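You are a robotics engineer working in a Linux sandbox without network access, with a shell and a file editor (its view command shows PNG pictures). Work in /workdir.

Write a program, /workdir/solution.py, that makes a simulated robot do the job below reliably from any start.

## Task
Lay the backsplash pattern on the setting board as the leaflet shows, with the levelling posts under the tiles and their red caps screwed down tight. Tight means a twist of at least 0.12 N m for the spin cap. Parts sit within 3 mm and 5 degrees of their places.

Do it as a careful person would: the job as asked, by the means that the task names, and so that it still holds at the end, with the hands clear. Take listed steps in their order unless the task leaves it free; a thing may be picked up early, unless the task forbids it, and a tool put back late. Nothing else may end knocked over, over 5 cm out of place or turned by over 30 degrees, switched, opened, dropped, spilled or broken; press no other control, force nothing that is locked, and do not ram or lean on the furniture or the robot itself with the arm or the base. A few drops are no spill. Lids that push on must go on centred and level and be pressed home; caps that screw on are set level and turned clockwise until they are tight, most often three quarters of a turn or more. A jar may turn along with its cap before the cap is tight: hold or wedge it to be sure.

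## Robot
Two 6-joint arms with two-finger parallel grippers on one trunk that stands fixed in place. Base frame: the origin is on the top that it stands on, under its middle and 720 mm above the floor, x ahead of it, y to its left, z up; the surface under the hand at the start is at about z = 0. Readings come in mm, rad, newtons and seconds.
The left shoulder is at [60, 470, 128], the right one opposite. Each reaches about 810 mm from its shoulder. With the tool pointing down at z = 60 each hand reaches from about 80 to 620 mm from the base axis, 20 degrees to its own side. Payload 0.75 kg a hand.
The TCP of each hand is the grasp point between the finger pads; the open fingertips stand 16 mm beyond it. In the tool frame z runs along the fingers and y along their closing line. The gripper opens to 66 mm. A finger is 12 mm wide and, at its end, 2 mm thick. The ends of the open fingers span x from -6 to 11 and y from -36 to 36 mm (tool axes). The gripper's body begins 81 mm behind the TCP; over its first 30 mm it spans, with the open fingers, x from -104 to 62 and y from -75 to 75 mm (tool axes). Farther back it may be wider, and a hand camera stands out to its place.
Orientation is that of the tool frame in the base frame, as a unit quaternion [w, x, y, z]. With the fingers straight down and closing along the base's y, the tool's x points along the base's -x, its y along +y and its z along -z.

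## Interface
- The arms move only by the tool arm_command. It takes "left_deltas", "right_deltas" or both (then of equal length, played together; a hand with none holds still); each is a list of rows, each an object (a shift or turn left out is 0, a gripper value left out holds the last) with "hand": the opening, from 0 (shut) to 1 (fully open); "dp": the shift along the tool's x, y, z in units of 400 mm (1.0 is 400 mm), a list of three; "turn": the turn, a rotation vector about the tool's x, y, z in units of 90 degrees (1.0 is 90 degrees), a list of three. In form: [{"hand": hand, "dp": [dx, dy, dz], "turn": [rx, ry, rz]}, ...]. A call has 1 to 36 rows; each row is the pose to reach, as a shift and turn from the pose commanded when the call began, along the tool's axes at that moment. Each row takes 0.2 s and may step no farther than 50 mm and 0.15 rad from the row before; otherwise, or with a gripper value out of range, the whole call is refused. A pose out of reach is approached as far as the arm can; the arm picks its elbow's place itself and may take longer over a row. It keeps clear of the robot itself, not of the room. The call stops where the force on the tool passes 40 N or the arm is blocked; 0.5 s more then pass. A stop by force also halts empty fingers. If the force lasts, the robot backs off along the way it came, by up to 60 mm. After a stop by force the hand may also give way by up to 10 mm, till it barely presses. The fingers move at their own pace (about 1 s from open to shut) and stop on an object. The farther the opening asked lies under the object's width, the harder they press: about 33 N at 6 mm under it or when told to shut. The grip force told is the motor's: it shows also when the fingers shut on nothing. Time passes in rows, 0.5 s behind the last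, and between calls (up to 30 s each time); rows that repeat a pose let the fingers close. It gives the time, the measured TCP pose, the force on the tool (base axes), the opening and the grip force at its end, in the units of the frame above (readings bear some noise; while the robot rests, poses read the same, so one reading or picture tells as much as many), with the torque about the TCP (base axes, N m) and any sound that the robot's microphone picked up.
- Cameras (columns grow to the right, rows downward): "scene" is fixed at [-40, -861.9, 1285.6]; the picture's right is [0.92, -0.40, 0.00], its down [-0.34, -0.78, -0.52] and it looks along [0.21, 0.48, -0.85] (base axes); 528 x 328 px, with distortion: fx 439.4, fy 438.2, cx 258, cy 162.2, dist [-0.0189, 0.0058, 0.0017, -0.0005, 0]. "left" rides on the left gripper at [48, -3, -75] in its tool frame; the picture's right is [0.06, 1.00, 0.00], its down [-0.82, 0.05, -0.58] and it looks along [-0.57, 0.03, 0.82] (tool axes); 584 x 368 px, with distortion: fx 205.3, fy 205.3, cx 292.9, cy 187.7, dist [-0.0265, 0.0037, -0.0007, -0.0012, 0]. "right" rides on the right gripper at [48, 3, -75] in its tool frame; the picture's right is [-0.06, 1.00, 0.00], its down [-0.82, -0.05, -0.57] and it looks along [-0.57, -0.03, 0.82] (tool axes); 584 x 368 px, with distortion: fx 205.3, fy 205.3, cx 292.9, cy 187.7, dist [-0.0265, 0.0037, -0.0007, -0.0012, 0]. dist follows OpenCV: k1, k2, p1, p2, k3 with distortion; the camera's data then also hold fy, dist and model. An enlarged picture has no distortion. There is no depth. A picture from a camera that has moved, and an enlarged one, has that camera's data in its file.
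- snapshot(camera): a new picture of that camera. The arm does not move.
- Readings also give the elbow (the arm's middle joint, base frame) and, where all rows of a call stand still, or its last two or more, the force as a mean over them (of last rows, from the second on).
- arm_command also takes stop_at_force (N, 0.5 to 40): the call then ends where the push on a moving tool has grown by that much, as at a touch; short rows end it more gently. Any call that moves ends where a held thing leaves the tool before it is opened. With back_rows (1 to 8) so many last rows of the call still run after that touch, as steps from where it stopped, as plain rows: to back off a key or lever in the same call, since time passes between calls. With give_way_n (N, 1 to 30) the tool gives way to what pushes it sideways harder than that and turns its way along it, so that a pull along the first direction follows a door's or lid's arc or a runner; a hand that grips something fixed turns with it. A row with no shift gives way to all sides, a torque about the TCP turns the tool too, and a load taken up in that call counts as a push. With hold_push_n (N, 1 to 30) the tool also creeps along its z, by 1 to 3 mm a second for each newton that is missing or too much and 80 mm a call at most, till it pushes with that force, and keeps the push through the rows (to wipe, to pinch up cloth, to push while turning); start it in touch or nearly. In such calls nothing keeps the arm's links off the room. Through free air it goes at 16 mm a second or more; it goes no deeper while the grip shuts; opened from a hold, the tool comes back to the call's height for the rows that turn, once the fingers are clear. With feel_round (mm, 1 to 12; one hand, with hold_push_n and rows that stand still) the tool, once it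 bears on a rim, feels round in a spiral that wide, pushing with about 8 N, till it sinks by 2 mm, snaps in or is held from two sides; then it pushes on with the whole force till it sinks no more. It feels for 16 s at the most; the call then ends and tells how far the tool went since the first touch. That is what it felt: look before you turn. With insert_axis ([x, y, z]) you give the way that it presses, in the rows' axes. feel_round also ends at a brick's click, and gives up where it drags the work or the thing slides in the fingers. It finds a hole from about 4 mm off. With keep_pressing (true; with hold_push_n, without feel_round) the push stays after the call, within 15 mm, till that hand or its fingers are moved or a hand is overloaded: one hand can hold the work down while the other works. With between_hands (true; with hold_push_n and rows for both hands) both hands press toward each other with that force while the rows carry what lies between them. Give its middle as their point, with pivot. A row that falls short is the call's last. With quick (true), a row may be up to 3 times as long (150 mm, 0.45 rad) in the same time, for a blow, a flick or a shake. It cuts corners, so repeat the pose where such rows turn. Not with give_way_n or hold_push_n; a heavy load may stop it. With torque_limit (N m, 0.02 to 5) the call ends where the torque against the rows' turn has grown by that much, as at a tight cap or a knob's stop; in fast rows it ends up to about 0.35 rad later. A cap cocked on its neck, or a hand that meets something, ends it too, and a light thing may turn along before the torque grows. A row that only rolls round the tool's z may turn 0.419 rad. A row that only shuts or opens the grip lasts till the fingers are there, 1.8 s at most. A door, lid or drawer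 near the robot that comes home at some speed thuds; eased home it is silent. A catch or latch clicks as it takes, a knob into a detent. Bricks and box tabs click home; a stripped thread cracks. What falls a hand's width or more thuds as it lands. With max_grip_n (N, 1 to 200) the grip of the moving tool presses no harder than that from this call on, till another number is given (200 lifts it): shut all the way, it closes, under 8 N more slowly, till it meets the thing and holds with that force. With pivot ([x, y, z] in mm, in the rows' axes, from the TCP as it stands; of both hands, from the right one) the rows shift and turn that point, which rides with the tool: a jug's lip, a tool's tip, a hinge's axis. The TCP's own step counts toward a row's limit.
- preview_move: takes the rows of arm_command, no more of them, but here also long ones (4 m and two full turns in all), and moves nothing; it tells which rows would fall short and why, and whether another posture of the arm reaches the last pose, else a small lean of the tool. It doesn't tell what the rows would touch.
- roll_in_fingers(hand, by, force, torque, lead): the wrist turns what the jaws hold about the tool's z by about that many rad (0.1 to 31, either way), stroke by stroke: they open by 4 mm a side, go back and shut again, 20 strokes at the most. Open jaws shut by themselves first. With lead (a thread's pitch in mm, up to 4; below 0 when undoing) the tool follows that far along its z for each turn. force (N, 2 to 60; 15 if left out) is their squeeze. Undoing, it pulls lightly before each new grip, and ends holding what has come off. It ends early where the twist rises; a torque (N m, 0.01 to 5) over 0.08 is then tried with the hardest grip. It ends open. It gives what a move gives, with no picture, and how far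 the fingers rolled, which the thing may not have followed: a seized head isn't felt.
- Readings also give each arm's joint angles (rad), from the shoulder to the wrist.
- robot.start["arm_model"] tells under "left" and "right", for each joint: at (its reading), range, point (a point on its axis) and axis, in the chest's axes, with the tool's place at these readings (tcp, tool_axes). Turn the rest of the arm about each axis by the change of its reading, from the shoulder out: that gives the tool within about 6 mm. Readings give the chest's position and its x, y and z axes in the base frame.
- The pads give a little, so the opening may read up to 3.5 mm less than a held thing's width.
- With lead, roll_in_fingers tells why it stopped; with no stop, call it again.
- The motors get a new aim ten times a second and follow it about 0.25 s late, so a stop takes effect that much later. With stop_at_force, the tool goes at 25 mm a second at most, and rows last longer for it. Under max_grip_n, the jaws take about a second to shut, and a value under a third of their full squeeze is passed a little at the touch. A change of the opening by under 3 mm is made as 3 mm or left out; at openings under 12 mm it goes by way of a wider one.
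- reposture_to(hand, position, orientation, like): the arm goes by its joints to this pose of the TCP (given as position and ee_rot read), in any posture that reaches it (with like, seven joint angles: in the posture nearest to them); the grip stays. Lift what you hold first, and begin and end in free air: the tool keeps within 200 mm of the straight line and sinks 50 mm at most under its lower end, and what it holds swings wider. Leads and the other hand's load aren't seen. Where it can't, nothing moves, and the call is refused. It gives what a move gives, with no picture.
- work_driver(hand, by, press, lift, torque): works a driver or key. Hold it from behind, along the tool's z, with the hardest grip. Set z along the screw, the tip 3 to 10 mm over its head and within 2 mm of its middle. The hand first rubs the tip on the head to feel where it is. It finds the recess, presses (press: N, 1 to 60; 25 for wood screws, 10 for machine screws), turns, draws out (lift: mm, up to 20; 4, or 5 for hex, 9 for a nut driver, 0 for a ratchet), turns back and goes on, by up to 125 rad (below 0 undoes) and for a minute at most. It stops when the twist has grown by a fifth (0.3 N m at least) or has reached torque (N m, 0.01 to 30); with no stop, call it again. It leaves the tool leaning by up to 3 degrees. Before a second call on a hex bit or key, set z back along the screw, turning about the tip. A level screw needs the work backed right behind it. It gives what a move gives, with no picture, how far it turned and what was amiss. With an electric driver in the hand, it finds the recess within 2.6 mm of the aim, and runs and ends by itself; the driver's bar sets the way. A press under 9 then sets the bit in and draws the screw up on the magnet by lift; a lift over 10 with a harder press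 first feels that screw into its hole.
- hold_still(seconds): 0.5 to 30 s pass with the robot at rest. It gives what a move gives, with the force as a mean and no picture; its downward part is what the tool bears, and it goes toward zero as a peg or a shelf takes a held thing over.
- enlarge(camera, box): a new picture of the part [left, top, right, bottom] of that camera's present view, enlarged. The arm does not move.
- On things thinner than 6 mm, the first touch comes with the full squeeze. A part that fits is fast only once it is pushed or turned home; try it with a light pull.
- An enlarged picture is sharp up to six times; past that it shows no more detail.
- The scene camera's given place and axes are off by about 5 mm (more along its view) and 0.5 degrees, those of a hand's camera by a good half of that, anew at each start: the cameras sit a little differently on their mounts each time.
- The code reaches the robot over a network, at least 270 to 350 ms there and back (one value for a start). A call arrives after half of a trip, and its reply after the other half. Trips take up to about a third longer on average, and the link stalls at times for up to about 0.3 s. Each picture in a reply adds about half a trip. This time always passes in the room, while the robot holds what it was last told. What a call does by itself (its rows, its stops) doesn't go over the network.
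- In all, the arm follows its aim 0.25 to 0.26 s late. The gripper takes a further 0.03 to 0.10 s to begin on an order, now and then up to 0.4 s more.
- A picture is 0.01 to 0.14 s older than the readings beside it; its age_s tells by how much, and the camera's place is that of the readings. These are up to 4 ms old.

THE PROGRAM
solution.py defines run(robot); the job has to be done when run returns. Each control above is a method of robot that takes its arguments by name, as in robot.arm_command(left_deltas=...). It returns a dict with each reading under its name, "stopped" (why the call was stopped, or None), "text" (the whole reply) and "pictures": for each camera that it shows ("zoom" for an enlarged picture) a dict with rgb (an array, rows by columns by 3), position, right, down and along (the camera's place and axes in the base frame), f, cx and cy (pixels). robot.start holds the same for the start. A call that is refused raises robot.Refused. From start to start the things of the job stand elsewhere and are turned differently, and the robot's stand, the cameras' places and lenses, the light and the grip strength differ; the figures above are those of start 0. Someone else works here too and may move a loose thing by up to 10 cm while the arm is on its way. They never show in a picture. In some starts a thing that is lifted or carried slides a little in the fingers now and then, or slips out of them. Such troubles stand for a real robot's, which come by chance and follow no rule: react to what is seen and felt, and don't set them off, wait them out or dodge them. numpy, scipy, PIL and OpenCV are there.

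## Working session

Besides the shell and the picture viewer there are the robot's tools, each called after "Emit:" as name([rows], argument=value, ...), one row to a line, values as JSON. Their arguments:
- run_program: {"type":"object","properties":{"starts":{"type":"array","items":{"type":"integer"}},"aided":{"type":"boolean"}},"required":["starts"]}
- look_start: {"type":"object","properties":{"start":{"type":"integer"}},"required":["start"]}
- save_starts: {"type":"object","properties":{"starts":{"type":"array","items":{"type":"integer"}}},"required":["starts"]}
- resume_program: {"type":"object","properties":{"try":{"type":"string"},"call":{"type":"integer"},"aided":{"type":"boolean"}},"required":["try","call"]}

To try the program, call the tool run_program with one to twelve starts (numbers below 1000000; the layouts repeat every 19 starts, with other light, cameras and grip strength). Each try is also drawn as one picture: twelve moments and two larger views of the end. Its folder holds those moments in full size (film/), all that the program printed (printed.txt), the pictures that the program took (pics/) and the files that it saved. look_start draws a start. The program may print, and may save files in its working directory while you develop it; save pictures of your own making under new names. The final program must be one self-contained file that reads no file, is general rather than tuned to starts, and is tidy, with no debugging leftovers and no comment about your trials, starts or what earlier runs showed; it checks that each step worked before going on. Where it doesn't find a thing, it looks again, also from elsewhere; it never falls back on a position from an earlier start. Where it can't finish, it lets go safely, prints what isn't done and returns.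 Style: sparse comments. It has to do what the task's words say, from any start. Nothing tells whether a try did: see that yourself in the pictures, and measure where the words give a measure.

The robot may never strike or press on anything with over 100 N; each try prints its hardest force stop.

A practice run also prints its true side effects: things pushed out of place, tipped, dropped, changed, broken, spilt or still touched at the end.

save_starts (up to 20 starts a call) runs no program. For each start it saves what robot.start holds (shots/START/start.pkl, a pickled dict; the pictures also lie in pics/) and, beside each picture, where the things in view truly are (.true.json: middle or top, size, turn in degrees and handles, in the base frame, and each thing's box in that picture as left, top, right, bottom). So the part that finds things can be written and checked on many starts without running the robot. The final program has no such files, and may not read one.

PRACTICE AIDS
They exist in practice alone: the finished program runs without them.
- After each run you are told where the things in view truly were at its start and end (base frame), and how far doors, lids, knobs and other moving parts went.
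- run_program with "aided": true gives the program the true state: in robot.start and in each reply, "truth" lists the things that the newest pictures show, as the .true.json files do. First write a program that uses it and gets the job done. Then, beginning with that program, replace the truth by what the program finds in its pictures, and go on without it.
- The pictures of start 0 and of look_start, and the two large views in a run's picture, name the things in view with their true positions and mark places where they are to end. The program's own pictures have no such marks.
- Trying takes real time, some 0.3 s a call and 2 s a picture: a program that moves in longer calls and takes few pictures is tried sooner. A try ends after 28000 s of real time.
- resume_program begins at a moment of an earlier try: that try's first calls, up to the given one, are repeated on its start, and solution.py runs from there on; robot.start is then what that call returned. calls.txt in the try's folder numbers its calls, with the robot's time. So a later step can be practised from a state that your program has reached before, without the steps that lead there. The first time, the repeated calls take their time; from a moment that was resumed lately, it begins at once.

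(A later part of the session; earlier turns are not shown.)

```bash
cd /workdir; cat src/10_geom.py src/20_arm.py src/30_shapes.py
```

```text
import cv2
import numpy as np
from scipy import ndimage
from scipy.optimize import least_squares
from scipy.spatial import ConvexHull
from scipy.spatial.transform import Rotation

UP = np.array([0.0, 0.0, 1.0])


# ---------------------------------------------------------------- poses

def rot(axis, angle):
    c, s = np.cos(angle), np.sin(angle)
    i, j = (axis + 1) % 3, (axis + 2) % 3
    R = np.eye(3)
    R[i, i] = R[j, j] = c
    R[j, i], R[i, j] = s, -s
    return R


def pose(R=None, p=(0, 0, 0)):
    T = np.eye(4)
    if R is not None:
        T[:3, :3] = R
    T[:3, 3] = p
    return T


def flat(x, y, z=0.0, yaw=0.0):
    return pose(rot(2, yaw), (x, y, z))


def inv(T):
    return pose(T[:3, :3].T, -T[:3, :3].T @ T[:3, 3])


def apply(T, X):
    return np.asarray(X, float) @ T[:3, :3].T + T[:3, 3]


def twist(v):
    return pose(Rotation.from_rotvec(v[3:]).as_matrix(), v[:3])


def untwist(T):
    return np.r_[T[:3, 3], Rotation.from_matrix(T[:3, :3]).as_rotvec()]


def raised(T, dz):
    return flat(0, 0, dz) @ T


def yaw_of(T):
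    return np.arctan2(T[1, 0], T[0, 0])


def tilt_of(T):
    return np.arccos(np.clip(T[2, 2], -1, 1))


def wrap(angle, period=2 * np.pi):
    return (angle + period / 2) % period - period / 2


def pointing_down(p, yaw=0.0, lean=0.0):
    """Tool pose; the camera looks along yaw and a positive lean takes the wrist backwards."""
    return pose(rot(2, yaw) @ rot(1, -lean) @ np.diag([-1.0, 1.0, -1.0]), p)


# ---------------------------------------------------------------- arms

SIDE = {'left': -1, 'right': 1}
UPPER_ARM, FOREARM, HAND = np.array([59.55, 0.0, 300.0]), 300.0, 199.8
OPEN = 66.0
FRICTION = np.array([2.8, 11.0, 5.5, 2.5, 3.0, 3.0]) * 1e-3
STICTION = np.array([4.5, 14.0, 8.0, 4.5, 4.5, 4.5]) * 1e-3
SAG = np.array([0.0, -8.0, 0.0, 0.0, 0.0, 0.0]) * 1e-3


def shoulder(name):
    return np.array([60.0, -470.0 * SIDE[name], 128.0])


def forward(name, q):
    s = SIDE[name]
    base = rot(2, s * q[0])
    fore = base @ rot(1, q[1] + q[2])
    R = fore @ rot(2, s * q[3]) @ rot(1, q[4]) @ rot(2, s * q[5])
    return pose(R, shoulder(name) + base @ rot(1, q[1]) @ UPPER_ARM + fore[:, 2] * FOREARM + R[:, 2] * HAND)


def inverse(name, T, bend=0.2):
    """Joint angles for a tool pose, or None; bend is the least bend of the elbow."""
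    s = SIDE[name]
    w = T[:3, 3] - T[:3, 2] * HAND - shoulder(name)
    upper, crank = np.linalg.norm(UPPER_ARM), np.arctan2(UPPER_ARM[0], UPPER_ARM[2])
    c = (w @ w - upper ** 2 - FOREARM ** 2) / (2 * upper * FOREARM)
    if not -0.9 < c < np.cos(bend):
        return None
    e = np.arccos(c)
    turn = np.arctan2(w[1], w[0])
    lift = np.arctan2(np.hypot(w[0], w[1]), w[2]) - np.arctan2(FOREARM * np.sin(e), upper + FOREARM * np.cos(e))
    M = (rot(2, turn) @ rot(1, lift + e)).T @ T[:3, :3]
    return np.array([s * turn, lift - crank, e + crank, s * np.arctan2(M[1, 2], M[0, 2]),
                     np.arccos(np.clip(M[2, 2], -1, 1)), s * np.arctan2(M[2, 1], -M[2, 0])])


class Arm:
    """One arm. Poses are true ones: the readings with the calibrated base and joint offsets applied."""

    def __init__(self, robot, name):
        self.robot, self.name = robot, name
        self.base, self.offset = np.eye(4), np.zeros(6)
        self.lag, self.trace = np.zeros(6), []
        self.read(robot.start)
        self.told_mount = inv(forward(name, self.q)) @ camera_pose(robot.start['pictures'][name])
        self.mount = self.told_mount.copy()

    def read(self, reply):
        self.q = np.delete(reply[self.name + '_joint angles'], 2)
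        self.opening = reply[self.name + '_opening']
        self.force = np.array(reply[self.name + '_contact_force'])
        self.reply = reply

    def tool_at(self, q):
        return self.base @ forward(self.name, q + self.offset)

    @property
    def tool(self):
        return self.tool_at(self.q)

    def joints(self, T, bend=0.3):
        q = inverse(self.name, inv(self.base) @ T, bend)
        if q is None:
            return None
        q = q - self.offset
        within = abs(q[0]) < 2.6 and -1.5 < q[1] < 1.17 and abs(q[3]) < 1.6 and 0.35 < q[4] < 2.14 and abs(q[5]) < 2.98
        return q if within else None

    def command(self, aims, hand=None, **options):
        """Plays aims (joint angles of the motors) as rows from the present aim."""
        origin = inv(forward(self.name, self.q + self.lag + SAG))
        rows = []
        for q in aims:
            step = untwist(origin @ forward(self.name, q + SAG))
            rows.append({'dp': (step[:3] / 400).tolist(), 'turn': (step[3:] / (np.pi / 2)).tolist()})
            if hand is not None:
                rows[-1]['hand'] = float(np.clip(hand / OPEN, 0, 1))
        self.read(self.robot.arm_command(**{self.name + '_deltas': rows}, **options))
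        cut = self.reply['stopped'] is not None or 'out of reach' in self.reply['text']
        self.lag = np.zeros(6) if cut else aims[-1] - self.q
        return not cut

    def follow(self, path, free=True, **options):
        """Follows joint angles, leading each joint by its friction in the way that it has to go."""
        before, lead, aims = self.q, self.lag, []
        for i, q in enumerate(path):
            ahead = path[min(i + 2, len(path) - 1)] - before
            lead = np.where(np.abs(ahead) > 1.1e-3, np.sign(ahead) * FRICTION, np.clip(lead, -FRICTION, FRICTION))
            aims.append(q + lead)
            before = q
        start = self.q
        done = self.command(aims, **options)
        if done and free:
            moved = (self.q - start) * np.sign(lead) > 2.5e-3
            self.lag = np.where(moved | (np.abs(self.q - start) > 0.03), lead, np.clip(self.lag, -FRICTION, FRICTION))
        return done

    def path(self, start, goal, speed):
        """Eased joint path that swings round the shoulder with the tool's radius and height blended evenly."""
        centre = shoulder(self.name)
        ends = [forward(self.name, q + self.offset)[:3, 3] - centre for q in (start, goal)]
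        ends = np.array([(np.hypot(p[0], p[1]), np.arctan2(p[1], p[0]), p[2]) for p in ends])

        def at(t):
            q = start + (goal - start) * t
            r, a, z = ends[0] + (ends[1] - ends[0]) * t
            T = pose(forward(self.name, q + self.offset)[:3, :3], centre + (r * np.cos(a), r * np.sin(a), z))
            exact = inverse(self.name, T, 0.15)
            return q if exact is None else q + wrap(exact - self.offset - q)

        marks = [forward(self.name, at(t)) for t in np.linspace(0, 1, 9)]
        steps = np.array([untwist(inv(a) @ b) for a, b in zip(marks, marks[1:])])
        size = 8 * max(np.linalg.norm(steps[:, :3], axis=1).max() / speed, np.linalg.norm(steps[:, 3:], axis=1).max() / 0.115)
        pace = np.r_[0.5, np.ones(max(int(np.ceil(size)) - 1, 0)), 0.5, 0.2, 0.05]
        return [at(t) for t in np.cumsum(pace) / pace.sum()]

    def move(self, T, speed=34.0, **options):
        goal = self.joints(T, 0.2)
        if goal is None:
            raise Trouble('a pose is out of reach')
        path = self.path(self.q, goal, speed)
        while path:
            count = len(path) if len(path) <= 26 else min(26, len(path) - 5)
            if not self.follow(path[:count], **options):
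                return False
            path = path[count:]
        return True

    def miss(self, T):
        tool = self.tool
        return np.r_[T[:3, 3] - tool[:3, 3], Rotation.from_matrix(T[:3, :3] @ tool[:3, :3].T).as_rotvec()]

    def nudge(self, change):
        """Moves some joints by a little and eases the pull on the others, so that they stay stuck."""
        way = np.sign(change)
        stuck = np.where(way * self.lag > FRICTION, np.abs(self.lag) + 1.5e-3, 0)
        lead = np.where(way == 0, 0.5 * self.lag, way * np.max([np.abs(change) + FRICTION, STICTION, stuck], axis=0))
        start = self.q
        done = self.command([self.q + lead] * 2)
        self.lag = np.where((self.q - start) * way > 1.4e-3, way * FRICTION, self.lag)
        return done

    def settle(self, T, across=0.5, height=0.8, tries=8, exact=False):
        """Closes in on T: with the large joints as far as friction lets them, the rest with the wrist."""
        for turn in range(tries + 1):
            if exact:
                self.look()
            error = self.miss(T)
            J = np.stack([self.miss(self.tool_at(self.q + d)) / 1e-4 for d in np.eye(6) * 1e-4], 1)
            change = np.linalg.solve(J, error)
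            if np.hypot(*error[:2]) < across and abs(error[2]) < height and np.abs(error[3:]).max() < 0.015:
                return True
            coarse = np.where(np.abs(change) > 3e-3, change, 0) * (1, 1, 1, 0, 0, 0)
            if abs(error[2] - J[2] @ coarse) > 0.8 * height:
                coarse[2] += (error[2] - J[2] @ coarse) / J[2, 2]
            rest = error - J @ coarse
            fine = np.linalg.solve(J[[0, 1, 5], 3:], rest[[0, 1, 5]])
            fine = np.where(np.abs(fine) > (3e-3 * across, 3e-3 * across, 5e-3), fine, 0)
            self.trace.append((error, np.r_[coarse[:3], fine], self.q, self.lag))
            if turn == tries or not self.nudge(np.r_[coarse[:3], fine]):
                break
        return False

    def grip(self, width, **options):
        self.command([self.q + self.lag], hand=width, **options)

    def look(self, box=None):
        if box is None:
            picture = self.robot.snapshot(camera=self.name)['pictures'][self.name]
        else:
            picture = self.robot.enlarge(camera=self.name, box=[int(round(b)) for b in box])['pictures']['zoom']
        q = inverse(self.name, camera_pose(picture) @ inv(self.told_mount), 0.02)
        if q is not None and np.abs(wrap(q - self.q)).max() < 0.05:
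            self.lag = self.lag - wrap(q - self.q)
            self.q = self.q + wrap(q - self.q)
        return View(picture, self)


class Trouble(Exception):
    pass


def camera_pose(picture):
    u, _, vt = np.linalg.svd(np.c_[picture['right'], picture['down'], picture['along']])
    return pose(u @ vt, picture['position'])


# ---------------------------------------------------------------- shapes

class Solid:
    """A convex body with points strung along its edges."""

    def __init__(self, corners, gap=2.5, crease=0.55):
        self.corners = np.array(corners, float)
        hull = ConvexHull(self.corners)
        self.planes = np.unique(hull.equations.round(5), axis=0)
        points, ways, faces, lengths = [], [], [], []
        for i, simplex in enumerate(hull.simplices):
            for k, j in enumerate(hull.neighbors[i]):
                if j < i or hull.equations[i, :3] @ hull.equations[j, :3] > 0.9999:
                    continue
                a, b = self.corners[np.delete(simplex, k)]
                length = np.linalg.norm(b - a)
                count = max(1, int(round(length / gap)))
                for t in (np.arange(count) + 0.5) / count:
                    points.append(a + (b - a) * t)
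                    ways.append((b - a) / length)
                    faces.append(hull.equations[[i, j], :3])
                    lengths.append(length / count)
        self.points, self.ways, self.faces = np.array(points), np.array(ways), np.array(faces)
        self.sharp = (self.faces[:, 0] * self.faces[:, 1]).sum(1) < np.cos(crease)

    def hides(self, eye, X, grow=0.0):
        """Whether the body lies between the eye and the points (all in its own frame)."""
        start = self.planes[:, :3] @ eye + self.planes[:, 3] - grow
        rate = (X - eye) @ self.planes[:, :3].T
        t = -start / np.where(np.abs(rate) < 1e-9, 1e-9, rate)
        enter = np.where(rate < 0, t, 0).max(1)
        leave = np.where(rate >= 0, t, 1).min(1)
        return enter < np.minimum(leave, 1)


def box(x, y, z0, z1):
    return [(a * x / 2, b * y / 2, z) for a in (-1, 1) for b in (-1, 1) for z in (z0, z1)]


def turned(profile, sides=32):
    angles = np.arange(sides) * 2 * np.pi / sides
    return [(r * np.cos(a), r * np.sin(a), z) for r, z in profile for a in angles]


class Shape:
    """A part as convex solids. Its frame has z up from the middle of its foot; the fingers close along y."""

    def __init__(self, name, solids, size, period):
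        self.name, self.solids, self.size, self.period = name, solids, np.array(size, float), period

    def edges(self, eye):
        """Points, directions and outline flags of the edges seen from the eye."""
        found = []
        for solid in self.solids:
            front = np.einsum('nkc,nc->nk', solid.faces, eye - solid.points) > 0
            outline = front[:, 0] != front[:, 1]
            seen = outline | (front.all(1) & solid.sharp)
            for other in self.solids:
                if other is not solid:
                    seen &= ~other.hides(eye, solid.points, -0.15)
                    outline &= ~other.hides(eye, eye + (solid.points - eye) * 3)
            found.append((solid.points[seen], solid.ways[seen], outline[seen]))
        return [np.concatenate(column) for column in zip(*found)]

    def hides(self, eye, X, grow=0.0):
        return np.any([solid.hides(eye, X, grow) for solid in self.solids], axis=0)


def trim_corners():
    arc = [(9 * np.cos(a), 11 + 9 * np.sin(a)) for a in np.linspace(0, np.pi, 15)]
    return [(x, y, z) for x in (-63.75, 63.75) for y, z in arc + [(-9, 0), (9, 0)]]


def glaze(x, y):
    return Solid(box(x, y, 4, 11) + box(x - 2, y - 2, 12, 12)[::2], 2.0, 1.0)


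LONG = Shape('long tile', [glaze(101, 48)], (101, 48, 12), np.pi)
SQUARE = Shape('square tile', [glaze(48, 48)], (48, 48, 12), np.pi / 2)
TRIM = Shape('pencil trim', [Solid(trim_corners(), 2.0)], (127.5, 18, 20), np.pi)
POST = Shape('levelling post', [Solid(box(24, 30, 0, 2.1), 1.2), Solid(box(16.3, 3.7, 2.1, 10.7) + box(8, 2.1, 13.7, 13.7)[::2], 2.5),
                                Solid(turned([(2, 13.7), (2, 35.3), (1.3, 36.2)], 12), 1.5, 1.0)], (24, 30, 36.2), np.pi)
CAP = Shape('spin cap', [Solid(turned([(19, 0), (19, 2.7), (13.5, 10.9)], 64), 2.5, 1.2),
                         Solid(turned([(13.2, 10.9), (13.2, 30)], 40), 2.0), Solid(turned([(2.45, 30), (2.45, 30.1)], 16))], (38, 38, 30), 0.0)


def finger(side, opening, grow=0.0):
    """Corners of a finger's hull in the tool frame."""
    sections = ((16 + grow, -3.2, 8.5, 0, 2), (-20, -9, 24, 0, 13), (-58, -16, 40, 0, 27))
    return np.array([(x, side * (opening / 2 + y), z) for z, x0, x1, y0, y1 in sections
                     for x in (x0 - grow, x1 + grow) for y in (y0 - grow, y1 + grow)])
```

```bash
cd /workdir; cat src/40_view.py src/45_board.py src/50_calib.py
```

```text
# ---------------------------------------------------------------- pictures

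class View:
    """A picture of a hand camera with the arm's joint angles at that moment."""

    def __init__(self, picture, arm):
        self.arm, self.q, self.opening = arm, arm.q.copy(), arm.opening
        self.rgb = np.asarray(picture['rgb'])[..., :3]
        self.height, self.width = self.rgb.shape[:2]
        self.focal = np.array([picture['f'], picture.get('fy') or picture['f']])
        self.centre = np.array([picture['cx'], picture['cy']])
        self.dist = np.zeros(5) if picture.get('dist') is None else np.array(picture['dist'], float)
        r, g, b = np.moveaxis(np.log(self.rgb.astype(np.float32) + 20), -1, 0)
        self.colour = np.dstack([(r + g + b) / 3, r - g, b - g])
        self.warmth = r - b
        self.locate()

    def locate(self):
        self.tool = self.arm.tool_at(self.q)
        self.camera = self.tool @ self.arm.mount
        self.eye = self.camera[:3, 3]

    def project(self, X):
        """Pixels of points given in the camera's frame."""
        z = np.maximum(X[..., 2], 1e-3)
        x, y = X[..., 0] / z, X[..., 1] / z
        k1, k2, p1, p2, k3 = self.dist
        r = np.minimum(x * x + y * y, 4.0)
        g = 1 + r * (k1 + r * (k2 + r * k3))
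        bent = [x * g + 2 * p1 * x * y + p2 * (r + 2 * x * x), y * g + p1 * (r + 2 * y * y) + 2 * p2 * x * y]
        return np.stack(bent, -1) * self.focal + self.centre

    def pixels(self, X):
        return self.project(apply(inv(self.camera), X))

    def inside(self, uv, margin=0.0):
        return ((uv >= margin) & (uv <= (self.width - 1 - margin, self.height - 1 - margin))).all(-1)

    def clear(self, blockers=(), grow=1.0):
        """Mask of the pixels that neither the fingers nor the blockers (shape, pose) cover."""
        mask = np.ones((self.height, self.width), np.uint8)
        bodies = [apply(self.tool, finger(side, self.opening, grow)) for side in (-1, 1)]
        for shape, T in blockers:
            for solid in shape.solids:
                middle = solid.corners.mean(0)
                bodies.append(apply(T, solid.corners + grow * np.sign((solid.corners - middle).round(2))))
        for corners in bodies:
            local = apply(inv(self.camera), corners)
            local = local[local[:, 2] > 4]
            if len(local) > 2:
                outline = cv2.convexHull(np.clip(self.project(local), -2e4, 2e4).astype(np.float32))
                cv2.fillConvexPoly(mask, outline.round().astype(np.int32), 0)
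        return mask


def sample(image, uv, nearest=False):
    grid = uv.reshape(-1, uv.shape[-2], 2).astype(np.float32)
    mode, border = (cv2.INTER_NEAREST, cv2.BORDER_CONSTANT) if nearest else (cv2.INTER_LINEAR, cv2.BORDER_REPLICATE)
    return cv2.remap(image, grid, None, mode, borderMode=border).reshape(uv.shape[:-1] + image.shape[2:])


def frame_at(view, X, ways):
    """Pixels of edge points with the edges' directions and normals in the picture."""
    uv = view.pixels(X)
    along = view.pixels(X + 0.1 * ways) - uv
    along /= np.linalg.norm(along, axis=1, keepdims=True) + 1e-12
    return uv, along, along[:, ::-1] * (-1, 1)


class Marks:
    """Points of a model, each with the places along its normal where the picture shows an edge."""

    def __init__(self, view, points, normals, places, weights, unit):
        self.view, self.points, self.normals = view, points, normals
        self.places, self.weights, self.unit = places, weights, unit

    def misses(self, T):
        """Distances to the edges in mm, for the model at T."""
        at = (self.view.pixels(apply(T, self.points)) * self.normals).sum(1)
        return (at[:, None] - self.places) / self.unit[:, None]

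    def slopes(self, T):
        here = self.misses(T)[:, 0]
        return np.stack([(self.misses(T @ twist(d))[:, 0] - here) / d.sum() for d in np.diag([0.01] * 3 + [1e-4] * 3)], 1)

    def matches(self, T, width):
        """The likeliest edge of each point: its distance and weight."""
        misses = self.misses(T)
        weights = self.weights / (1 + (misses / width) ** 2) ** 2
        rows, best = np.arange(len(misses)), weights.argmax(1)
        return misses[rows, best], weights[rows, best]


def adjust(marks, T, prior, spread, width, rounds=3, noise=0.6):
    """Moves the model onto its marks; spread tells how far it may lie from the prior in its own axes."""
    for _ in range(rounds):
        H = np.diag(1 / np.square(spread))
        g = H @ untwist(inv(prior) @ T)
        for m in marks:
            J = m.slopes(T)
            miss, weight = m.matches(T, width)
            H = H + J.T @ (J * weight[:, None]) / noise ** 2
            g = g + J.T @ (weight * miss) / noise ** 2
        T = T @ twist(-np.linalg.solve(H, g))
    return T


def spread(across, height, tilt, turn):
    return np.r_[across, across, height, np.radians([tilt, tilt, turn])]


def edge_marks(view, T, points, ways, middle, reach, clear, judge, choices=3):
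    """Finds colour steps within reach mm of the model's edges; judge(inner, outer, index) rates each by its two sides."""
    X = apply(T, points)
    uv, along, normal = frame_at(view, X, ways @ T[:3, :3].T)
    normal = normal * np.sign(((uv - view.pixels(apply(T, middle))) * normal).sum(1) + 1e-9)[:, None]
    depth = apply(inv(view.camera), X)[:, 2]
    keep = np.nonzero((depth > 20) & view.inside(uv, 2) & (sample(clear, uv, True) > 0))[0]
    if len(keep) < 5:
        return None
    uv, along, normal, unit = uv[keep], along[keep], normal[keep], view.focal[0] / depth[keep]
    step = max(0.5, np.median(unit) / 8)
    count = int(reach * np.median(unit) / step) + 8
    k = np.arange(-count, count + 1)
    line = uv[:, None] + normal[:, None] * (k * step)[:, None]
    profile = np.mean([sample(view.colour, line + along[:, None] * d * step) for d in (-4, -2, 0, 2, 4)], axis=0)
    slope = np.linalg.norm(ndimage.gaussian_filter1d(profile, 1.5, axis=1, order=1) * (1, 1.3, 1.3), axis=2)
    usable = ndimage.minimum_filter1d(sample(clear, line, True), 5, axis=1, mode='constant') > 0
    peak = (slope >= np.roll(slope, 1, 1)) & (slope > np.roll(slope, -1, 1)) & usable
    peak[:, :6] = peak[:, -6:] = False
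    floor = 2.0 * np.median(slope) + 0.006
    rating = peak * slope ** 2 / (slope ** 2 + floor ** 2)
    smooth = ndimage.uniform_filter1d(profile, 3, axis=1)
    rating = rating * judge(np.roll(smooth, 5, 1), np.roll(smooth, -5, 1), keep)
    rows, best = np.arange(len(keep))[:, None], np.argsort(-rating, axis=1)[:, :choices]
    before, at, after = (slope[rows, np.clip(best + d, 0, 2 * count)] for d in (-1, 0, 1))
    fine = np.clip((after - before) / np.maximum(4 * at - 2 * before - 2 * after, 1e-9), -0.5, 0.5)
    places = (uv * normal).sum(1)[:, None] + (k[best] + fine) * step
    return Marks(view, points[keep], normal, places, rating[rows, best], unit)


def search(marks, T, limits, width=0.6, samples=500, rounds=7):
    """Best small motion of the model onto its marks, by sampling ever more narrowly."""
    rng = np.random.default_rng(0)
    slopes = np.concatenate([m.slopes(T) for m in marks]).astype(np.float32)
    misses = np.concatenate([m.misses(T) for m in marks]).astype(np.float32)
    weights = np.concatenate([m.weights for m in marks]).astype(np.float32)
    some = slice(None, None, max(1, len(slopes) // 150))
    slopes, misses, weights = slopes[some], misses[some], weights[some]
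    elite, size = np.zeros((1, 6)), np.array(limits)
    for _ in range(rounds):
        moves = np.r_[elite, elite[rng.integers(len(elite), size=samples)] + rng.normal(size=(samples, 6)) * size]
        blur = max(width, 0.3 * np.sqrt(np.mean(np.square(slopes @ np.diag(size)).sum(1))))
        gaps = (moves.astype(np.float32) @ slopes.T)[..., None] + misses
        scores = (weights / (1 + (gaps / blur) ** 2)).max(2).mean(1) - 0.004 * np.square(moves / limits).sum(1)
        elite, size = moves[np.argsort(-scores)[:12]], size * 0.55
    return T @ twist(elite[0])

# ---------------------------------------------------------------- board

BED_HEIGHT = 22.0
BOARD_SIZE = np.array([216.0, 298.0])
ROW_RIBS = (-91, -38, 15, 68, 91)
CROSS_RIBS = ((-132.5, -79.5, 26.5, 132.5), (-132.5, -26.5, 79.5, 132.5), (-132.5, -26.5, 26.5, 132.5), (-132.5, 0, 132.5))
RIB_WIDTH, RIB_HEIGHT = 2.5, 3.5
RECESSES = ((-38, 53), (-38, -106), (15, -53))


def rib_points(step=4.0):
    points, ways = [], []
    for i, x in enumerate(ROW_RIBS):
        joints = np.concatenate(CROSS_RIBS[max(i - 1, 0):i + 1])
        for y in np.arange(-128, 128.1, step):
            if np.abs(joints - y).min() > 5 and not any(x == a and abs(y - b) < 18 for a, b in RECESSES):
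                points.append((x, y, RIB_HEIGHT / 2))
                ways.append((0, 1, 0))
    for i, ribs in enumerate(CROSS_RIBS):
        for y in ribs:
            for x in np.arange(ROW_RIBS[i] + 7, ROW_RIBS[i + 1] - 6, step):
                points.append((x, y, RIB_HEIGHT / 2))
                ways.append((1, 0, 0))
    return np.array(points, float), np.array(ways, float)


RIBS, RIB_WAYS = rib_points()


def seek_board(view, cell=2.5):
    """Rough pose of the board and a score, by matching the ribs' pattern in a top view."""
    xs, ys = np.arange(0, 700, cell), np.arange(-500, 500, cell)
    X = np.dstack(np.meshgrid(xs, ys, [BED_HEIGHT], indexing='ij'))
    uv = view.pixels(X)
    seen = view.inside(uv) & (apply(inv(view.camera), X)[..., 2] > 10)
    top = sample(cv2.GaussianBlur(view.warmth, (0, 0), 0.7), uv)
    top = np.clip(cv2.morphologyEx(top, cv2.MORPH_TOPHAT, np.ones((5, 5), np.uint8)) - 0.08, 0, 0.25) * seen
    top = cv2.GaussianBlur(top.astype(np.float32), (0, 0), 1.3)
    found = []
    for yaw in np.radians(np.arange(-24, 25, 2.0)):
        for scale in (0.94, 1.0, 1.06):
            pattern = np.zeros((141, 141), np.float32)
            cells = np.round(RIBS @ rot(2, yaw).T * scale / cell).astype(int) + 70
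            np.add.at(pattern, (cells[:, 0], cells[:, 1]), 1)
            pattern = cv2.GaussianBlur(pattern, (0, 0), 1) - cv2.GaussianBlur(pattern, (0, 0), 5)
            match = cv2.filter2D(top, -1, pattern, borderType=cv2.BORDER_CONSTANT)
            i, j = np.unravel_index(match.argmax(), match.shape)
            found.append((match[i, j], xs[i], ys[j], yaw))
    score, x, y, yaw = max(found)
    return flat(x, y, BED_HEIGHT, yaw), score


def rib_marks(view, T, reach, clear):
    """Finds the orange ribs within about reach mm of where the board at T would show them."""
    X = apply(T, RIBS)
    uv, along, normal = frame_at(view, X, RIB_WAYS @ T[:3, :3].T)
    foot = np.cross(RIB_WAYS, UP) * RIB_WIDTH
    flanks = np.stack([((view.pixels(apply(T, RIBS + d)) - uv) * normal).sum(1)
                       for d in (foot - UP * RIB_HEIGHT / 2, -foot - UP * RIB_HEIGHT / 2, UP * RIB_HEIGHT / 2)], 1)
    step = np.maximum(np.ptp(flanks, axis=1) / 2, 1.5) / 4
    middle = (flanks.max(1) + flanks.min(1)) / 2
    shown = np.all([sample(clear, uv + normal * (middle + d * step)[:, None], True) > 0 for d in (-5, 0, 5)], axis=0)
    keep = np.nonzero(shown & (apply(inv(view.camera), X)[:, 2] > 20))[0]
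    if len(keep) < 5:
        return None
    uv, along, normal, step, middle = uv[keep], along[keep], normal[keep], step[keep], middle[keep]
    count = int(reach * 2) + 12
    k = np.arange(-count, count + 1)
    line = uv[:, None] + normal[:, None] * (middle[:, None] + k * step[:, None])[..., None]
    profile = np.mean([sample(view.warmth, line + (along * d * step[:, None])[:, None]) for d in (-3, -1.5, 0, 1.5, 3)], axis=0)
    smooth = ndimage.uniform_filter1d(profile, 3, axis=1)
    ground = np.maximum(np.roll(smooth, 9, 1), np.roll(smooth, -9, 1))
    within = view.inside(line)
    ridge = (ndimage.uniform_filter1d(smooth, 7, axis=1) - ground) * np.roll(within, 10, 1) * np.roll(within, -10, 1)
    ridge[:, :11] = ridge[:, -11:] = 0
    rows, best = np.arange(len(keep)), (ridge * (1 - 0.3 * (k / count) ** 2)).argmax(1)
    strength, near = ridge[rows, best], np.arange(-8, 9)
    mass = profile[rows[:, None], np.clip(best[:, None] + near, 0, 2 * count)] - (ground[rows, best] + 0.3 * strength)[:, None]
    mass = np.clip(mass, 0, 0.4 * np.abs(strength)[:, None]) + 1e-9
    places = (uv * normal).sum(1) + (k[best] + mass @ near / mass.sum(1)) * step
    good = strength > max(0.08, 0.3 * np.percentile(strength, 80))
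    return Marks(view, RIBS[keep], normal, places[:, None], good[:, None] * 1.0, 1.8 * step)


def fit_board(view, prior, limits, reaches=(4, 3, 2), blockers=()):
    """Pose of the board in one view, with the count and the share of the rib points that agree with it."""
    clear, T, marks = view.clear(blockers), prior, None
    for reach in reaches:
        marks = rib_marks(view, T, reach, clear)
        if marks is None:
            return prior, 0, 0.0
        T = adjust([marks], T, prior, limits, max(0.35, reach / 4), 4)
    agree = (np.abs(marks.misses(T)) < 0.6) & (marks.weights > 0)
    return T, int(agree.sum()), agree.mean()

# ---------------------------------------------------------------- calibration

# Shift from the board's middle, height, yaw and lean of the right hand; mirrored for the left.
CALIBRATION = ((-20, -40, 200, 0, 0), (-110, -70, 150, 0, 0.5), (-50, -70, 105, -0.4, -0.25), (-10, -20, 140, -1.5, 0),
               (0, -60, 110, 0.8, 0), (30, -50, 140, 2.5, 0.25), (-10, -150, 160, 1.4, 0.45), (10, -290, 210, 1.6, 0.55))


def mirrored(arm, x, y, z, yaw=0.0, lean=0.0):
    """A pose given for the right hand, for either hand."""
    s = SIDE[arm.name]
    return pointing_down((x, s * y, z), s * yaw, lean)


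def within_reach(arm, T, bend=0.45):
    """The pose drawn toward the arm's shoulder as far as needed."""
    back = (shoulder(arm.name) - T[:3, 3]) * (1, 1, 0)
    for share in np.arange(0, 0.6, 0.01):
        nearer = flat(*(back * share)) @ T
        if arm.joints(nearer, bend) is not None:
            return nearer
    return None


class Sighting:
    """The board's pose in the frame of a view's camera, with a matrix that weighs errors in it."""

    def __init__(self, view):
        self.view = view
        guess, _ = seek_board(view)
        T, count, share = fit_board(view, guess, spread(50, 50, 10, 10), (14, 10, 6, 4, 3, 2))
        self.good = count >= 100 and share > 0.65
        if self.good:
            marks = rib_marks(view, T, 2, view.clear())
            J, weight = marks.slopes(T), marks.matches(T, 0.5)[1]
            doubt = 0.36 * np.linalg.inv(J.T @ (J * weight[:, None])) + np.diag([0.15] * 3 + [6e-4] * 3) ** 2
            self.board, self.whiten = inv(view.camera) @ T, np.linalg.inv(np.linalg.cholesky(doubt))


def calibrate(arm, sightings):
    """Fits the arm's joint offsets and camera mount; returns the board's pose as that arm reckons it."""
    first = sightings[0].view.camera @ sightings[0].board
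    level = flat(first[0, 3], first[1, 3], BED_HEIGHT, yaw_of(first))
    loose = np.r_[spread(50, 6, 0.4, 6), spread(4, 6, 0.4, 0.4), 1e-5, 0.02, 0.02, 0.06, 0.06, 0.06]

    def unpack(x):
        x = x * loose
        arm.mount, arm.offset = arm.told_mount @ twist(x[6:12]), x[12:]
        return level @ twist(x[:6])

    def errors(x):
        board = unpack(x)
        seen = [forward(arm.name, s.view.q + arm.offset) @ arm.mount @ s.board for s in sightings]
        return np.concatenate([s.whiten @ untwist(inv(T) @ board) for s, T in zip(sightings, seen)] + [x])

    return unpack(least_squares(errors, np.zeros(18), loss='soft_l1', f_scale=1.5).x)
```

```bash
cd /workdir; cat src/55_parts.py src/60_survey.py src/70_plan.py src/75_pattern.py
```

```text
# ---------------------------------------------------------------- parts

def face_colour(view, shape, T, clear):
    """Median colour of the part's middle as the view shows it, or None."""
    grid = np.dstack(np.meshgrid(np.linspace(-0.3, 0.3, 9), np.linspace(-0.3, 0.3, 9), [0.07 if shape is POST else 0.95])).reshape(-1, 3)
    uv = view.pixels(apply(T, grid * shape.size))
    shown = sample(clear, uv, True) > 0
    return np.median(sample(view.colour, uv)[shown], axis=0) if shown.sum() >= 5 else None


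def likeness(colours, own):
    gap = colours - own
    return np.exp(-0.5 * (np.square(gap[..., 1:]).sum(-1) / (0.1 + 0.3 * np.hypot(*own[1:])) ** 2 + (gap[..., 0] / 0.6) ** 2))


def part_marks(view, shape, T, reach, clear):
    own = face_colour(view, shape, T, clear)
    if own is None:
        return None
    points, ways, outline = shape.edges(apply(inv(T), view.eye))

    def judge(inner, outer, index):
        fits = 0.25 + 0.75 * np.clip(0.3 + 1.5 * (likeness(inner, own) - likeness(outer, own)), 0, 1)
        return np.where(outline[index, None], fits, 0.4)

    return edge_marks(view, T, points, ways, shape.size * UP / 2, reach, clear, judge)


def fit_part(views, shape, prior, limits, blockers=()):
    """Pose of a part near the prior and the share of its edges that the views confirm."""
    masks = [view.clear(blockers) for view in views]
    T, marks = prior, []
    for reach in (2.5 * max(limits[:2]) + 0.7 * limits[5] * shape.size[0] + 1, 2.0, 1.2):
        marks = [m for m in (part_marks(v, shape, T, reach, c) for v, c in zip(views, masks)) if m is not None]
        if not marks:
            return prior, 0.0
        width = max(0.35, 0.8 / np.median(np.concatenate([m.unit for m in marks])))
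        if reach > 2:
            T = search(marks, T, limits, 1.5 * width)
        T = adjust(marks, T, prior, limits, width * (2 if reach > 2 else 1), noise=2 * width)
    found = np.concatenate([m.matches(T, 2 * width)[1] for m in marks])
    return T, np.mean(found > 0.2)

# ---------------------------------------------------------------- survey

KINDS = {'post': POST, 'trim': TRIM, 'green': LONG, 'white': LONG, 'orange': SQUARE, 'blue': SQUARE, 'cap': CAP}
STOCK = {'post': 3, 'trim': 2, 'green': 3, 'white': 3, 'orange': 2, 'blue': 1, 'cap': 3}
# Brightness, red and blue of the parts against the table's.
COLOURS = {'post': (-0.03, 0.06, -0.07), 'trim': (-0.11, -0.24, 0.28), 'green': (0.22, -0.04, -0.29), 'white': (0.5, 0.06, -0.07),
           'orange': (0.0, 0.6, -0.47), 'blue': (-0.07, -0.27, 0.29), 'cap': (-0.22, 0.9, -0.18)}

BOARD = Shape('board', [Solid(box(*BOARD_SIZE, -BED_HEIGHT, 0), 500)], (*BOARD_SIZE, BED_HEIGHT), np.pi)
EASEL_FRONT, EASEL_SLOPE = 230.0, 1.85
EASEL = Shape('leaflet', [Solid([(EASEL_FRONT + x, y, z - BED_HEIGHT) for y in (-215, 215)
                                 for x, z in ((0, 0), (205, 0), (205, 205 * EASEL_SLOPE))], 500)], (1, 1, 1), 0)
ARM_FOOT = Shape('arm foot', [Solid(turned([(108, 0), (108, 22)], 16), 500), Solid(turned([(68, 0), (68, 170)], 16), 500)], (1, 1, 1), 0)
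MAST = Shape('mast', [Solid(turned([(62, 0), (62, 50)], 16), 500), Solid(turned([(40, 0), (40, 250)], 16), 500)], (1, 1, 1), 0)


def fixtures(board):
    return [(BOARD, board), (EASEL, board), (MAST, np.eye(4))] + [(ARM_FOOT, flat(*shoulder(name)[:2])) for name in SIDE]


class Part:
    def __init__(self, kind, T, score=1.0):
        self.kind, self.shape, self.pose, self.score = kind, KINDS[kind], T, score

    @property
    def at(self):
        return self.pose[:2, 3]

    def covers(self, xy, margin=10.0):
        return (np.abs(apply(inv(self.pose), [*xy, self.pose[2, 3]])[:2]) < self.shape.size[:2] / 2 + margin).all()


class Grid:
    """A top view's cells over a rectangle of the table."""

    def __init__(self, low, high, cell):
        self.low, self.cell = np.array(low, float), cell
        self.xy = np.dstack(np.meshgrid(*(np.arange(a, b, cell) for a, b in zip(low, high)), indexing='ij'))
        self.shape = self.xy.shape[:2]

    def fill(self, image, corners, value):
        cells = (corners[:, :2] - self.low)[:, ::-1] / self.cell
        cv2.fillConvexPoly(image, (cv2.convexHull(cells.astype(np.float32)) * 16).round().astype(np.int32), value, shift=4)

    def cover(self, things):
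        image = np.zeros(self.shape, np.uint8)
        for shape, T in things:
            for solid in shape.solids:
                self.fill(image, apply(T, solid.corners), 1)
        return image > 0


def ramp(value, low, high):
    return np.clip((value - low) / (high - low), 0, 1)


def colour_share(kind, colour):
    """How well colours, taken against the table's, fit a kind of part."""
    light, red, blue = np.moveaxis(colour, -1, 0)
    if kind == 'white':
        return ramp(light, 0.1, 0.3) * ramp(blue, -0.24, -0.16) * ramp(blue - red, 0.1, 0.0)
    if kind == 'green':
        return ramp(-blue - 1.5 * np.maximum(red, 0), 0.08, 0.2)
    if kind == 'orange':
        return ramp(red, 0.15, 0.35) * ramp(-blue - 0.45 * red, -0.05, 0.05)
    if kind == 'cap':
        return ramp(red, 0.2, 0.45) * ramp(-blue - 0.45 * red, 0.05, -0.05)
    return ramp(blue - red, 0.05, 0.2)


def top_view(views, grid, height, fixed):
    """Colours at a height above the table, taken against the table's own, and where they are known."""
    X = np.dstack([grid.xy, np.full(grid.shape, height)])
    free = ~grid.cover(fixed)
    total, weights = np.zeros(X.shape, np.float32), np.zeros(grid.shape, np.float32)
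    for view in views:
        local = apply(inv(view.camera), X)
        uv, distance = view.project(local), np.linalg.norm(local, axis=2)
        seen = (sample(view.clear(fixed, 2.0), uv, True) > 0) & (local[..., 2] > 40) & (distance < 2.2 * view.eye[2]) & free
        if seen.sum() > 500:
            colour = sample(view.colour, uv)
            weight = seen * (300 / distance) ** 6
            total += (colour - np.median(colour[seen][::7], axis=0)) * weight[..., None]
            weights += weight
    colour, known = total / (weights[..., None] + 1e-9), weights > 0
    coarse = ndimage.median_filter(colour[::8, ::8], size=(13, 13, 1), mode='nearest')
    return (colour - cv2.resize(coarse, grid.shape[::-1])) * known[..., None], known


def outline_box(grid, size, yaw, grow=0.0):
    half = int(np.hypot(*size[:2]) / 2 / grid.cell) + 8
    xy = np.dstack(np.mgrid[-half:half + 1, -half:half + 1]) * grid.cell @ rot(2, yaw)[:2, :2]
    return np.abs(xy) - size[:2] / 2 - grow


def peaks(grid, scores, yaws, floor, count):
    best, found = cv2.GaussianBlur(scores.max(0), (0, 0), 1.0), []
    while len(found) < count and best.max() > floor:
        i, j = np.unravel_index(best.argmax(), best.shape)
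        found.append((flat(*grid.xy[i, j], 0, yaws[scores[:, i, j].argmax()]), best[i, j]))
        best[np.linalg.norm(grid.xy - grid.xy[i, j], axis=2) < 20] = 0
    return found


def coloured_spots(kind, grid, colour):
    shape, share = KINDS[kind], colour_share(kind, colour).astype(np.float32)
    yaws = np.arange(0, shape.period, np.radians(7.5)) if shape.period else [0.0]
    scores = []
    for yaw in yaws:
        outside = outline_box(grid, shape.size, yaw)
        outside = outside.max(2) if shape.period else np.linalg.norm(outside + shape.size[:2] / 2, axis=2) - 15
        inner, rim = outside < -1, np.abs(outside - (6 if shape.period else 16)) < 3
        scores.append(cv2.filter2D(share, -1, (inner / inner.sum() - rim / rim.sum()).astype(np.float32)))
    return peaks(grid, np.array(scores), yaws, 0.3, 2 * STOCK[kind] + 3)


def post_spots(grid, colour, free):
    """Places where straight edges frame a plate of the post's size."""
    slopes = [cv2.Sobel(cv2.GaussianBlur(colour * (1, 2, 2), (0, 0), 0.7), -1, *d, scale=0.125) for d in ((0, 1), (1, 0))]
    power = (slopes[0] ** 2 + slopes[1] ** 2).sum(2)
    yaws, scores = np.radians(np.arange(0, 180, 10)), []
    for yaw in yaws:
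        outside, score = outline_box(grid, POST.size, yaw), 0
        for axis, way in enumerate(rot(2, yaw)[:2, :2].T):
            facing = ((slopes[0] * way[0] + slopes[1] * way[1]) ** 2).sum(2)
            side = (np.abs(outside[..., axis]) < 1.2) & (outside[..., 1 - axis] < -1)
            edge = (2 * facing - power) / (power + 0.02 ** 2) * free
            score = score + cv2.filter2D(edge.astype(np.float32), -1, (side / side.sum() / 2).astype(np.float32))
        scores.append(score * free)
    return peaks(grid, np.array(scores), yaws, 0.15, 9)


def nearest_views(views, T, blockers, count=3):
    middle = apply(T, [[0, 0, 10]])
    shown = [v for v in views if apply(inv(v.camera), middle)[0, 2] > 40 and sample(v.clear(blockers, 4.0), v.pixels(middle), True)[0]]
    return sorted(shown, key=lambda v: np.linalg.norm(v.eye - middle))[:count]


def distinct(candidates, floor):
    parts = []
    for part in sorted(candidates, key=lambda part: -part.score):
        if part.score > floor and not any(part.covers(other.at) or other.covers(part.at) for other in parts):
            parts.append(part)
    return parts


def find_parts(views, grid, fixed):
    """The loose parts that the views show, likeliest first, and the cells that the views cover."""
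    colour, known = top_view(views, grid, 12.0, fixed)
    found = []
    for kind, shape in KINDS.items():
        for T, score in coloured_spots(kind, grid, colour) if shape is not POST else ():
            limits = spread(2, 0.5, 0.1, 4) if shape.period else spread(4, 0.5, 0.1, 0.1)
            T, share = fit_part(nearest_views(views, T, fixed), shape, T, limits, fixed)
            found.append(Part(kind, T, score * (share if shape.period else 0.5 + 0.5 * share)))
    parts, posts = distinct(found, 0.3), []
    colour, known = top_view(views, grid, 2.0, fixed)
    taken = ndimage.binary_dilation(grid.cover([(p.shape, p.pose) for p in parts]), iterations=4)
    for T, score in post_spots(grid, colour, ndimage.binary_erosion(known, iterations=2) & ~taken):
        middle = colour[np.linalg.norm(grid.xy - T[:2, 3], axis=2) < 11]
        grey = ramp(np.linalg.norm(np.median(middle, axis=0)[1:] - COLOURS['post'][1:]), 0.12, 0.05)
        shaded = 0.5 + 0.5 * ramp(np.percentile(middle[:, 0], 5), 0.0, -0.1)
        if grey > 0:
            near = nearest_views(views, T, fixed)
            fits = [fit_part(near, POST, T @ flat(0, 0, 0, turn), spread(2, 0.5, 0.1, 5), fixed) for turn in (0, np.pi / 2)]
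            T, share = max(fits, key=lambda fit: fit[1])
            posts.append(Part('post', T, 2 * score * share * grey * shaded))
    return parts + distinct(posts, 0.2), known

# ---------------------------------------------------------------- planning

FINGERTIPS = np.array([2.7, 0.0, 16.0])
LEANS = (0.0, 0.12, -0.12, 0.24, -0.24, 0.36, -0.36, 0.48, 0.6)
HOVER = 46.0
# Ways to take a part: turn of the closing line, width there, height of the fingertips, opening.
HOLDS = {LONG: ((0.0, 48.0, 6.0, 61.0),), SQUARE: ((0.0, 48.0, 6.0, 61.0),), TRIM: ((0.0, 18.0, 6.0, 32.0),),
         CAP: ((0.0, 26.4, 16.0, 42.0),), POST: ((0.0, 3.7, 4.5, 20.0), (np.pi / 2, 16.3, 7.2, 30.0))}


def hand_points(opening):
    """Points of the fingers and of the gripper's body, in the tool frame."""
    fingers = []
    for side in (-1, 1):
        tip, middle, root = finger(side, opening).reshape(3, 4, 3)
        for ring in np.r_[np.linspace(tip, middle, 10), np.linspace(middle, root, 5)]:
            fingers += [np.linspace(ring[0], ring[2], 5), np.linspace(ring[1], ring[3], 5)]
    body = [(x, y, z) for x in np.linspace(-104, 62, 9) for y in np.linspace(-75, 75, 7) for z in (-81, -111)]
    camera = [(x, y, z) for x, z in ((30, -82), (68, -58), (82, -80)) for y in (-25, 0, 25)]
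    return np.concatenate(fingers), np.array(body + camera, float)


class Terrain(Grid):
    """Heights of all that stands on the table."""

    def __init__(self, board, things):
        super().__init__((-200, -950), (950, 950), 2.0)
        solids = [apply(T, solid.corners) for shape, T in things if shape is not EASEL for solid in shape.solids]
        height = np.zeros(self.shape, np.float32)
        for corners in sorted(solids, key=lambda corners: corners[:, 2].max()):
            self.fill(height, corners, float(corners[:, 2].max()))
        depth = (self.xy - board[:2, 3]) @ board[:2, 0] - EASEL_FRONT
        height = np.where(self.cover([(EASEL, board)]), 10 + EASEL_SLOPE * depth, height).astype(np.float32)
        self.grown = {margin: cv2.dilate(height, cv2.getStructuringElement(cv2.MORPH_ELLIPSE, (margin + 1,) * 2)) for margin in (2, 8, 16)}

    def room(self, points, margin):
        """Least height of the points over whatever lies within margin mm of them."""
        i, j = np.clip(np.round((points[:, :2] - self.low) / self.cell).astype(int), 0, np.array(self.shape) - 1).T
        return (points[:, 2] - self.grown[margin][i, j]).min()


class Grasp:
    """An arm's way to hold a part that lies at a pose; tool is the hand's pose in the part's frame."""

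    def __init__(self, arm, shape, hold, lean, pose, cost):
        self.arm, self.shape, self.lean, self.pose, self.cost = arm, shape, lean, pose, cost
        turn, self.width, height, self.opening = hold
        self.tool = pointing_down((0, 0, height + 3 * abs(lean)), turn, lean) @ flat(*-FINGERTIPS)


def grasps(arms, shape, T, terrain, leans=LEANS, laying=False):
    """The cheapest grasp of a part at T for each arm, hold and lean that can be reached and leaves room."""
    period = shape.period or np.pi / 6
    found = {}
    for index, hold in enumerate(HOLDS[shape]):
        fingers, body = hand_points(hold[1] + 4 if laying else hold[3])
        for arm in arms:
            if np.linalg.norm(T[:2, 3] - shoulder(arm.name)[:2]) > 600 + 230 * max(leans):
                continue
            for lean in leans:
                for turn in np.arange(0, 2 * np.pi - 0.01, period):
                    grasp = Grasp(arm, shape, hold, lean, T @ flat(0, 0, 0, turn), index + 12 * lean ** 2 + 2 * abs(lean))
                    tool = grasp.pose @ grasp.tool
                    low, high = arm.joints(tool), arm.joints(raised(tool, HOVER), 0.35)
                    if low is None or high is None or terrain.room(apply(tool, body), 16) < 12:
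                        continue
                    tips = apply(tool, fingers)
                    if terrain.room(tips, 2) < 0.4:
                        continue
                    grasp.cost += 1.5 * (not laying and terrain.room(tips, 8) < 0.4)
                    grasp.cost += 4 * max(0.85 - high[2], 0) + 0.08 * low[5] ** 2 + 2 * max(abs(low[5]) - 2.6, 0)
                    key = (arm.name, index, lean)
                    if key not in found or grasp.cost < found[key].cost:
                        found[key] = grasp
    return found


def best_pair(takes, gives):
    pairs = [(takes[key].cost + gives[key].cost, takes[key], gives[key]) for key in takes if key in gives]
    return min(pairs, key=lambda pair: pair[0], default=(np.inf, None, None))


def best_relay(arms, shape, takes, gives, terrain):
    """Cost and first leg of the best way to put a part down on a free spot and take it up anew."""
    if not takes or not gives:
        return np.inf, None, None
    ends = [shoulder(min(found.values(), key=lambda grasp: grasp.cost).arm.name)[:2] for found in (takes, gives)]
    spots = np.dstack(np.meshgrid(np.arange(110, 560, 12), np.arange(-420, 421, 12))).reshape(-1, 2)
    spots = spots[np.argsort(np.max([np.abs(np.linalg.norm(spots - end, axis=1) - 400) for end in ends], axis=0))]
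    half = shape.size[:2] / 2
    footprint = np.dstack(np.meshgrid(np.linspace(-half[0], half[0], 13), np.linspace(-half[1], half[1], 6), [1.0])).reshape(-1, 3)
    best, tried = (np.inf, None, None), 0
    for spot in spots:
        if terrain.room(np.array([[*spot, 1.0]]), 16) < 0:
            continue
        for yaw in np.arange(0, shape.period or 0.1, np.pi / 12):
            T = flat(*spot, 0, yaw)
            if terrain.room(apply(T, footprint), 8) > 0:
                there = grasps(arms, shape, T, terrain, LEANS[:7])
                cost, take, give = best_pair(takes, there)
                cost += best_pair(there, gives)[0] + 1.0 * (terrain.room(apply(T, footprint), 16) < 0)
                best, tried = min(best, (cost, take, give), key=lambda pair: pair[0]), tried + 1
        if tried > (120 if best[1] else 1200):
            break
    return best


def route(arm, goal, terrain, load=None):
    """Poses that lead the hand to the goal clear of the terrain; load holds the points of what it carries."""
    fingers, body = hand_points(OPEN if load is None else arm.opening)
    low = fingers if load is None else np.r_[fingers, load]

    def room(T):
        return min(terrain.room(apply(T, low), 8), terrain.room(apply(T, body), 16) - 6)

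    def drawn(T, height, share):
        T = flat(*((shoulder(arm.name) - T[:3, 3]) * (share, share, 0))) @ raised(T, max(height - T[2, 3], 0))
        return within_reach(arm, T, 0.3)

    start = arm.tool
    enough = min(10.0, room(start) - 2, room(goal) - 2)
    for height, share in [(0, 0)] + [(height, share) for share in (0, 0.15, 0.3) for height in (85, 105, 130, 170, 230)]:
        stops = [start, drawn(start, height, share), drawn(goal, height, share), goal]
        if any(T is None for T in stops):
            continue
        stops = [T for T, after in zip(stops[1:3], (start, goal)) if np.linalg.norm(T[:3, 3] - after[:3, 3]) > 3] + [goal]
        joints = [arm.q] + [arm.joints(T, 0.2) for T in stops]
        if all(room(arm.tool_at(q)) >= enough for a, b in zip(joints, joints[1:]) for q in arm.path(a, b, 10.0)):
            return stops
    raise Trouble('no free way for the %s hand' % arm.name)

# The leaflet's steps: kind of part and its place on the board.
PATTERN = ([('post', x, y) for x, y in RECESSES]
           + [('trim', 79.5, 66.25), ('trim', 79.5, -66.25)]
           + [('green', 41.5, 79.5), ('orange', 41.5, 0.0), ('white', 41.5, -79.5)]
           + [('blue', -11.5, 106.0), ('white', -11.5, 26.5), ('green', -11.5, -79.5)]
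           + [('white', -64.5, 79.5), ('green', -64.5, -26.5), ('orange', -64.5, -106.0)]
           + [('cap', x, y) for x, y in RECESSES])
SEAT_HEIGHT = {'post': -3.0, 'cap': 12.0}


def seat(kind, x, y):
    """A part's final pose in the board's frame."""
    return flat(x, y, SEAT_HEIGHT.get(kind, 0.0), np.pi / 2)
```

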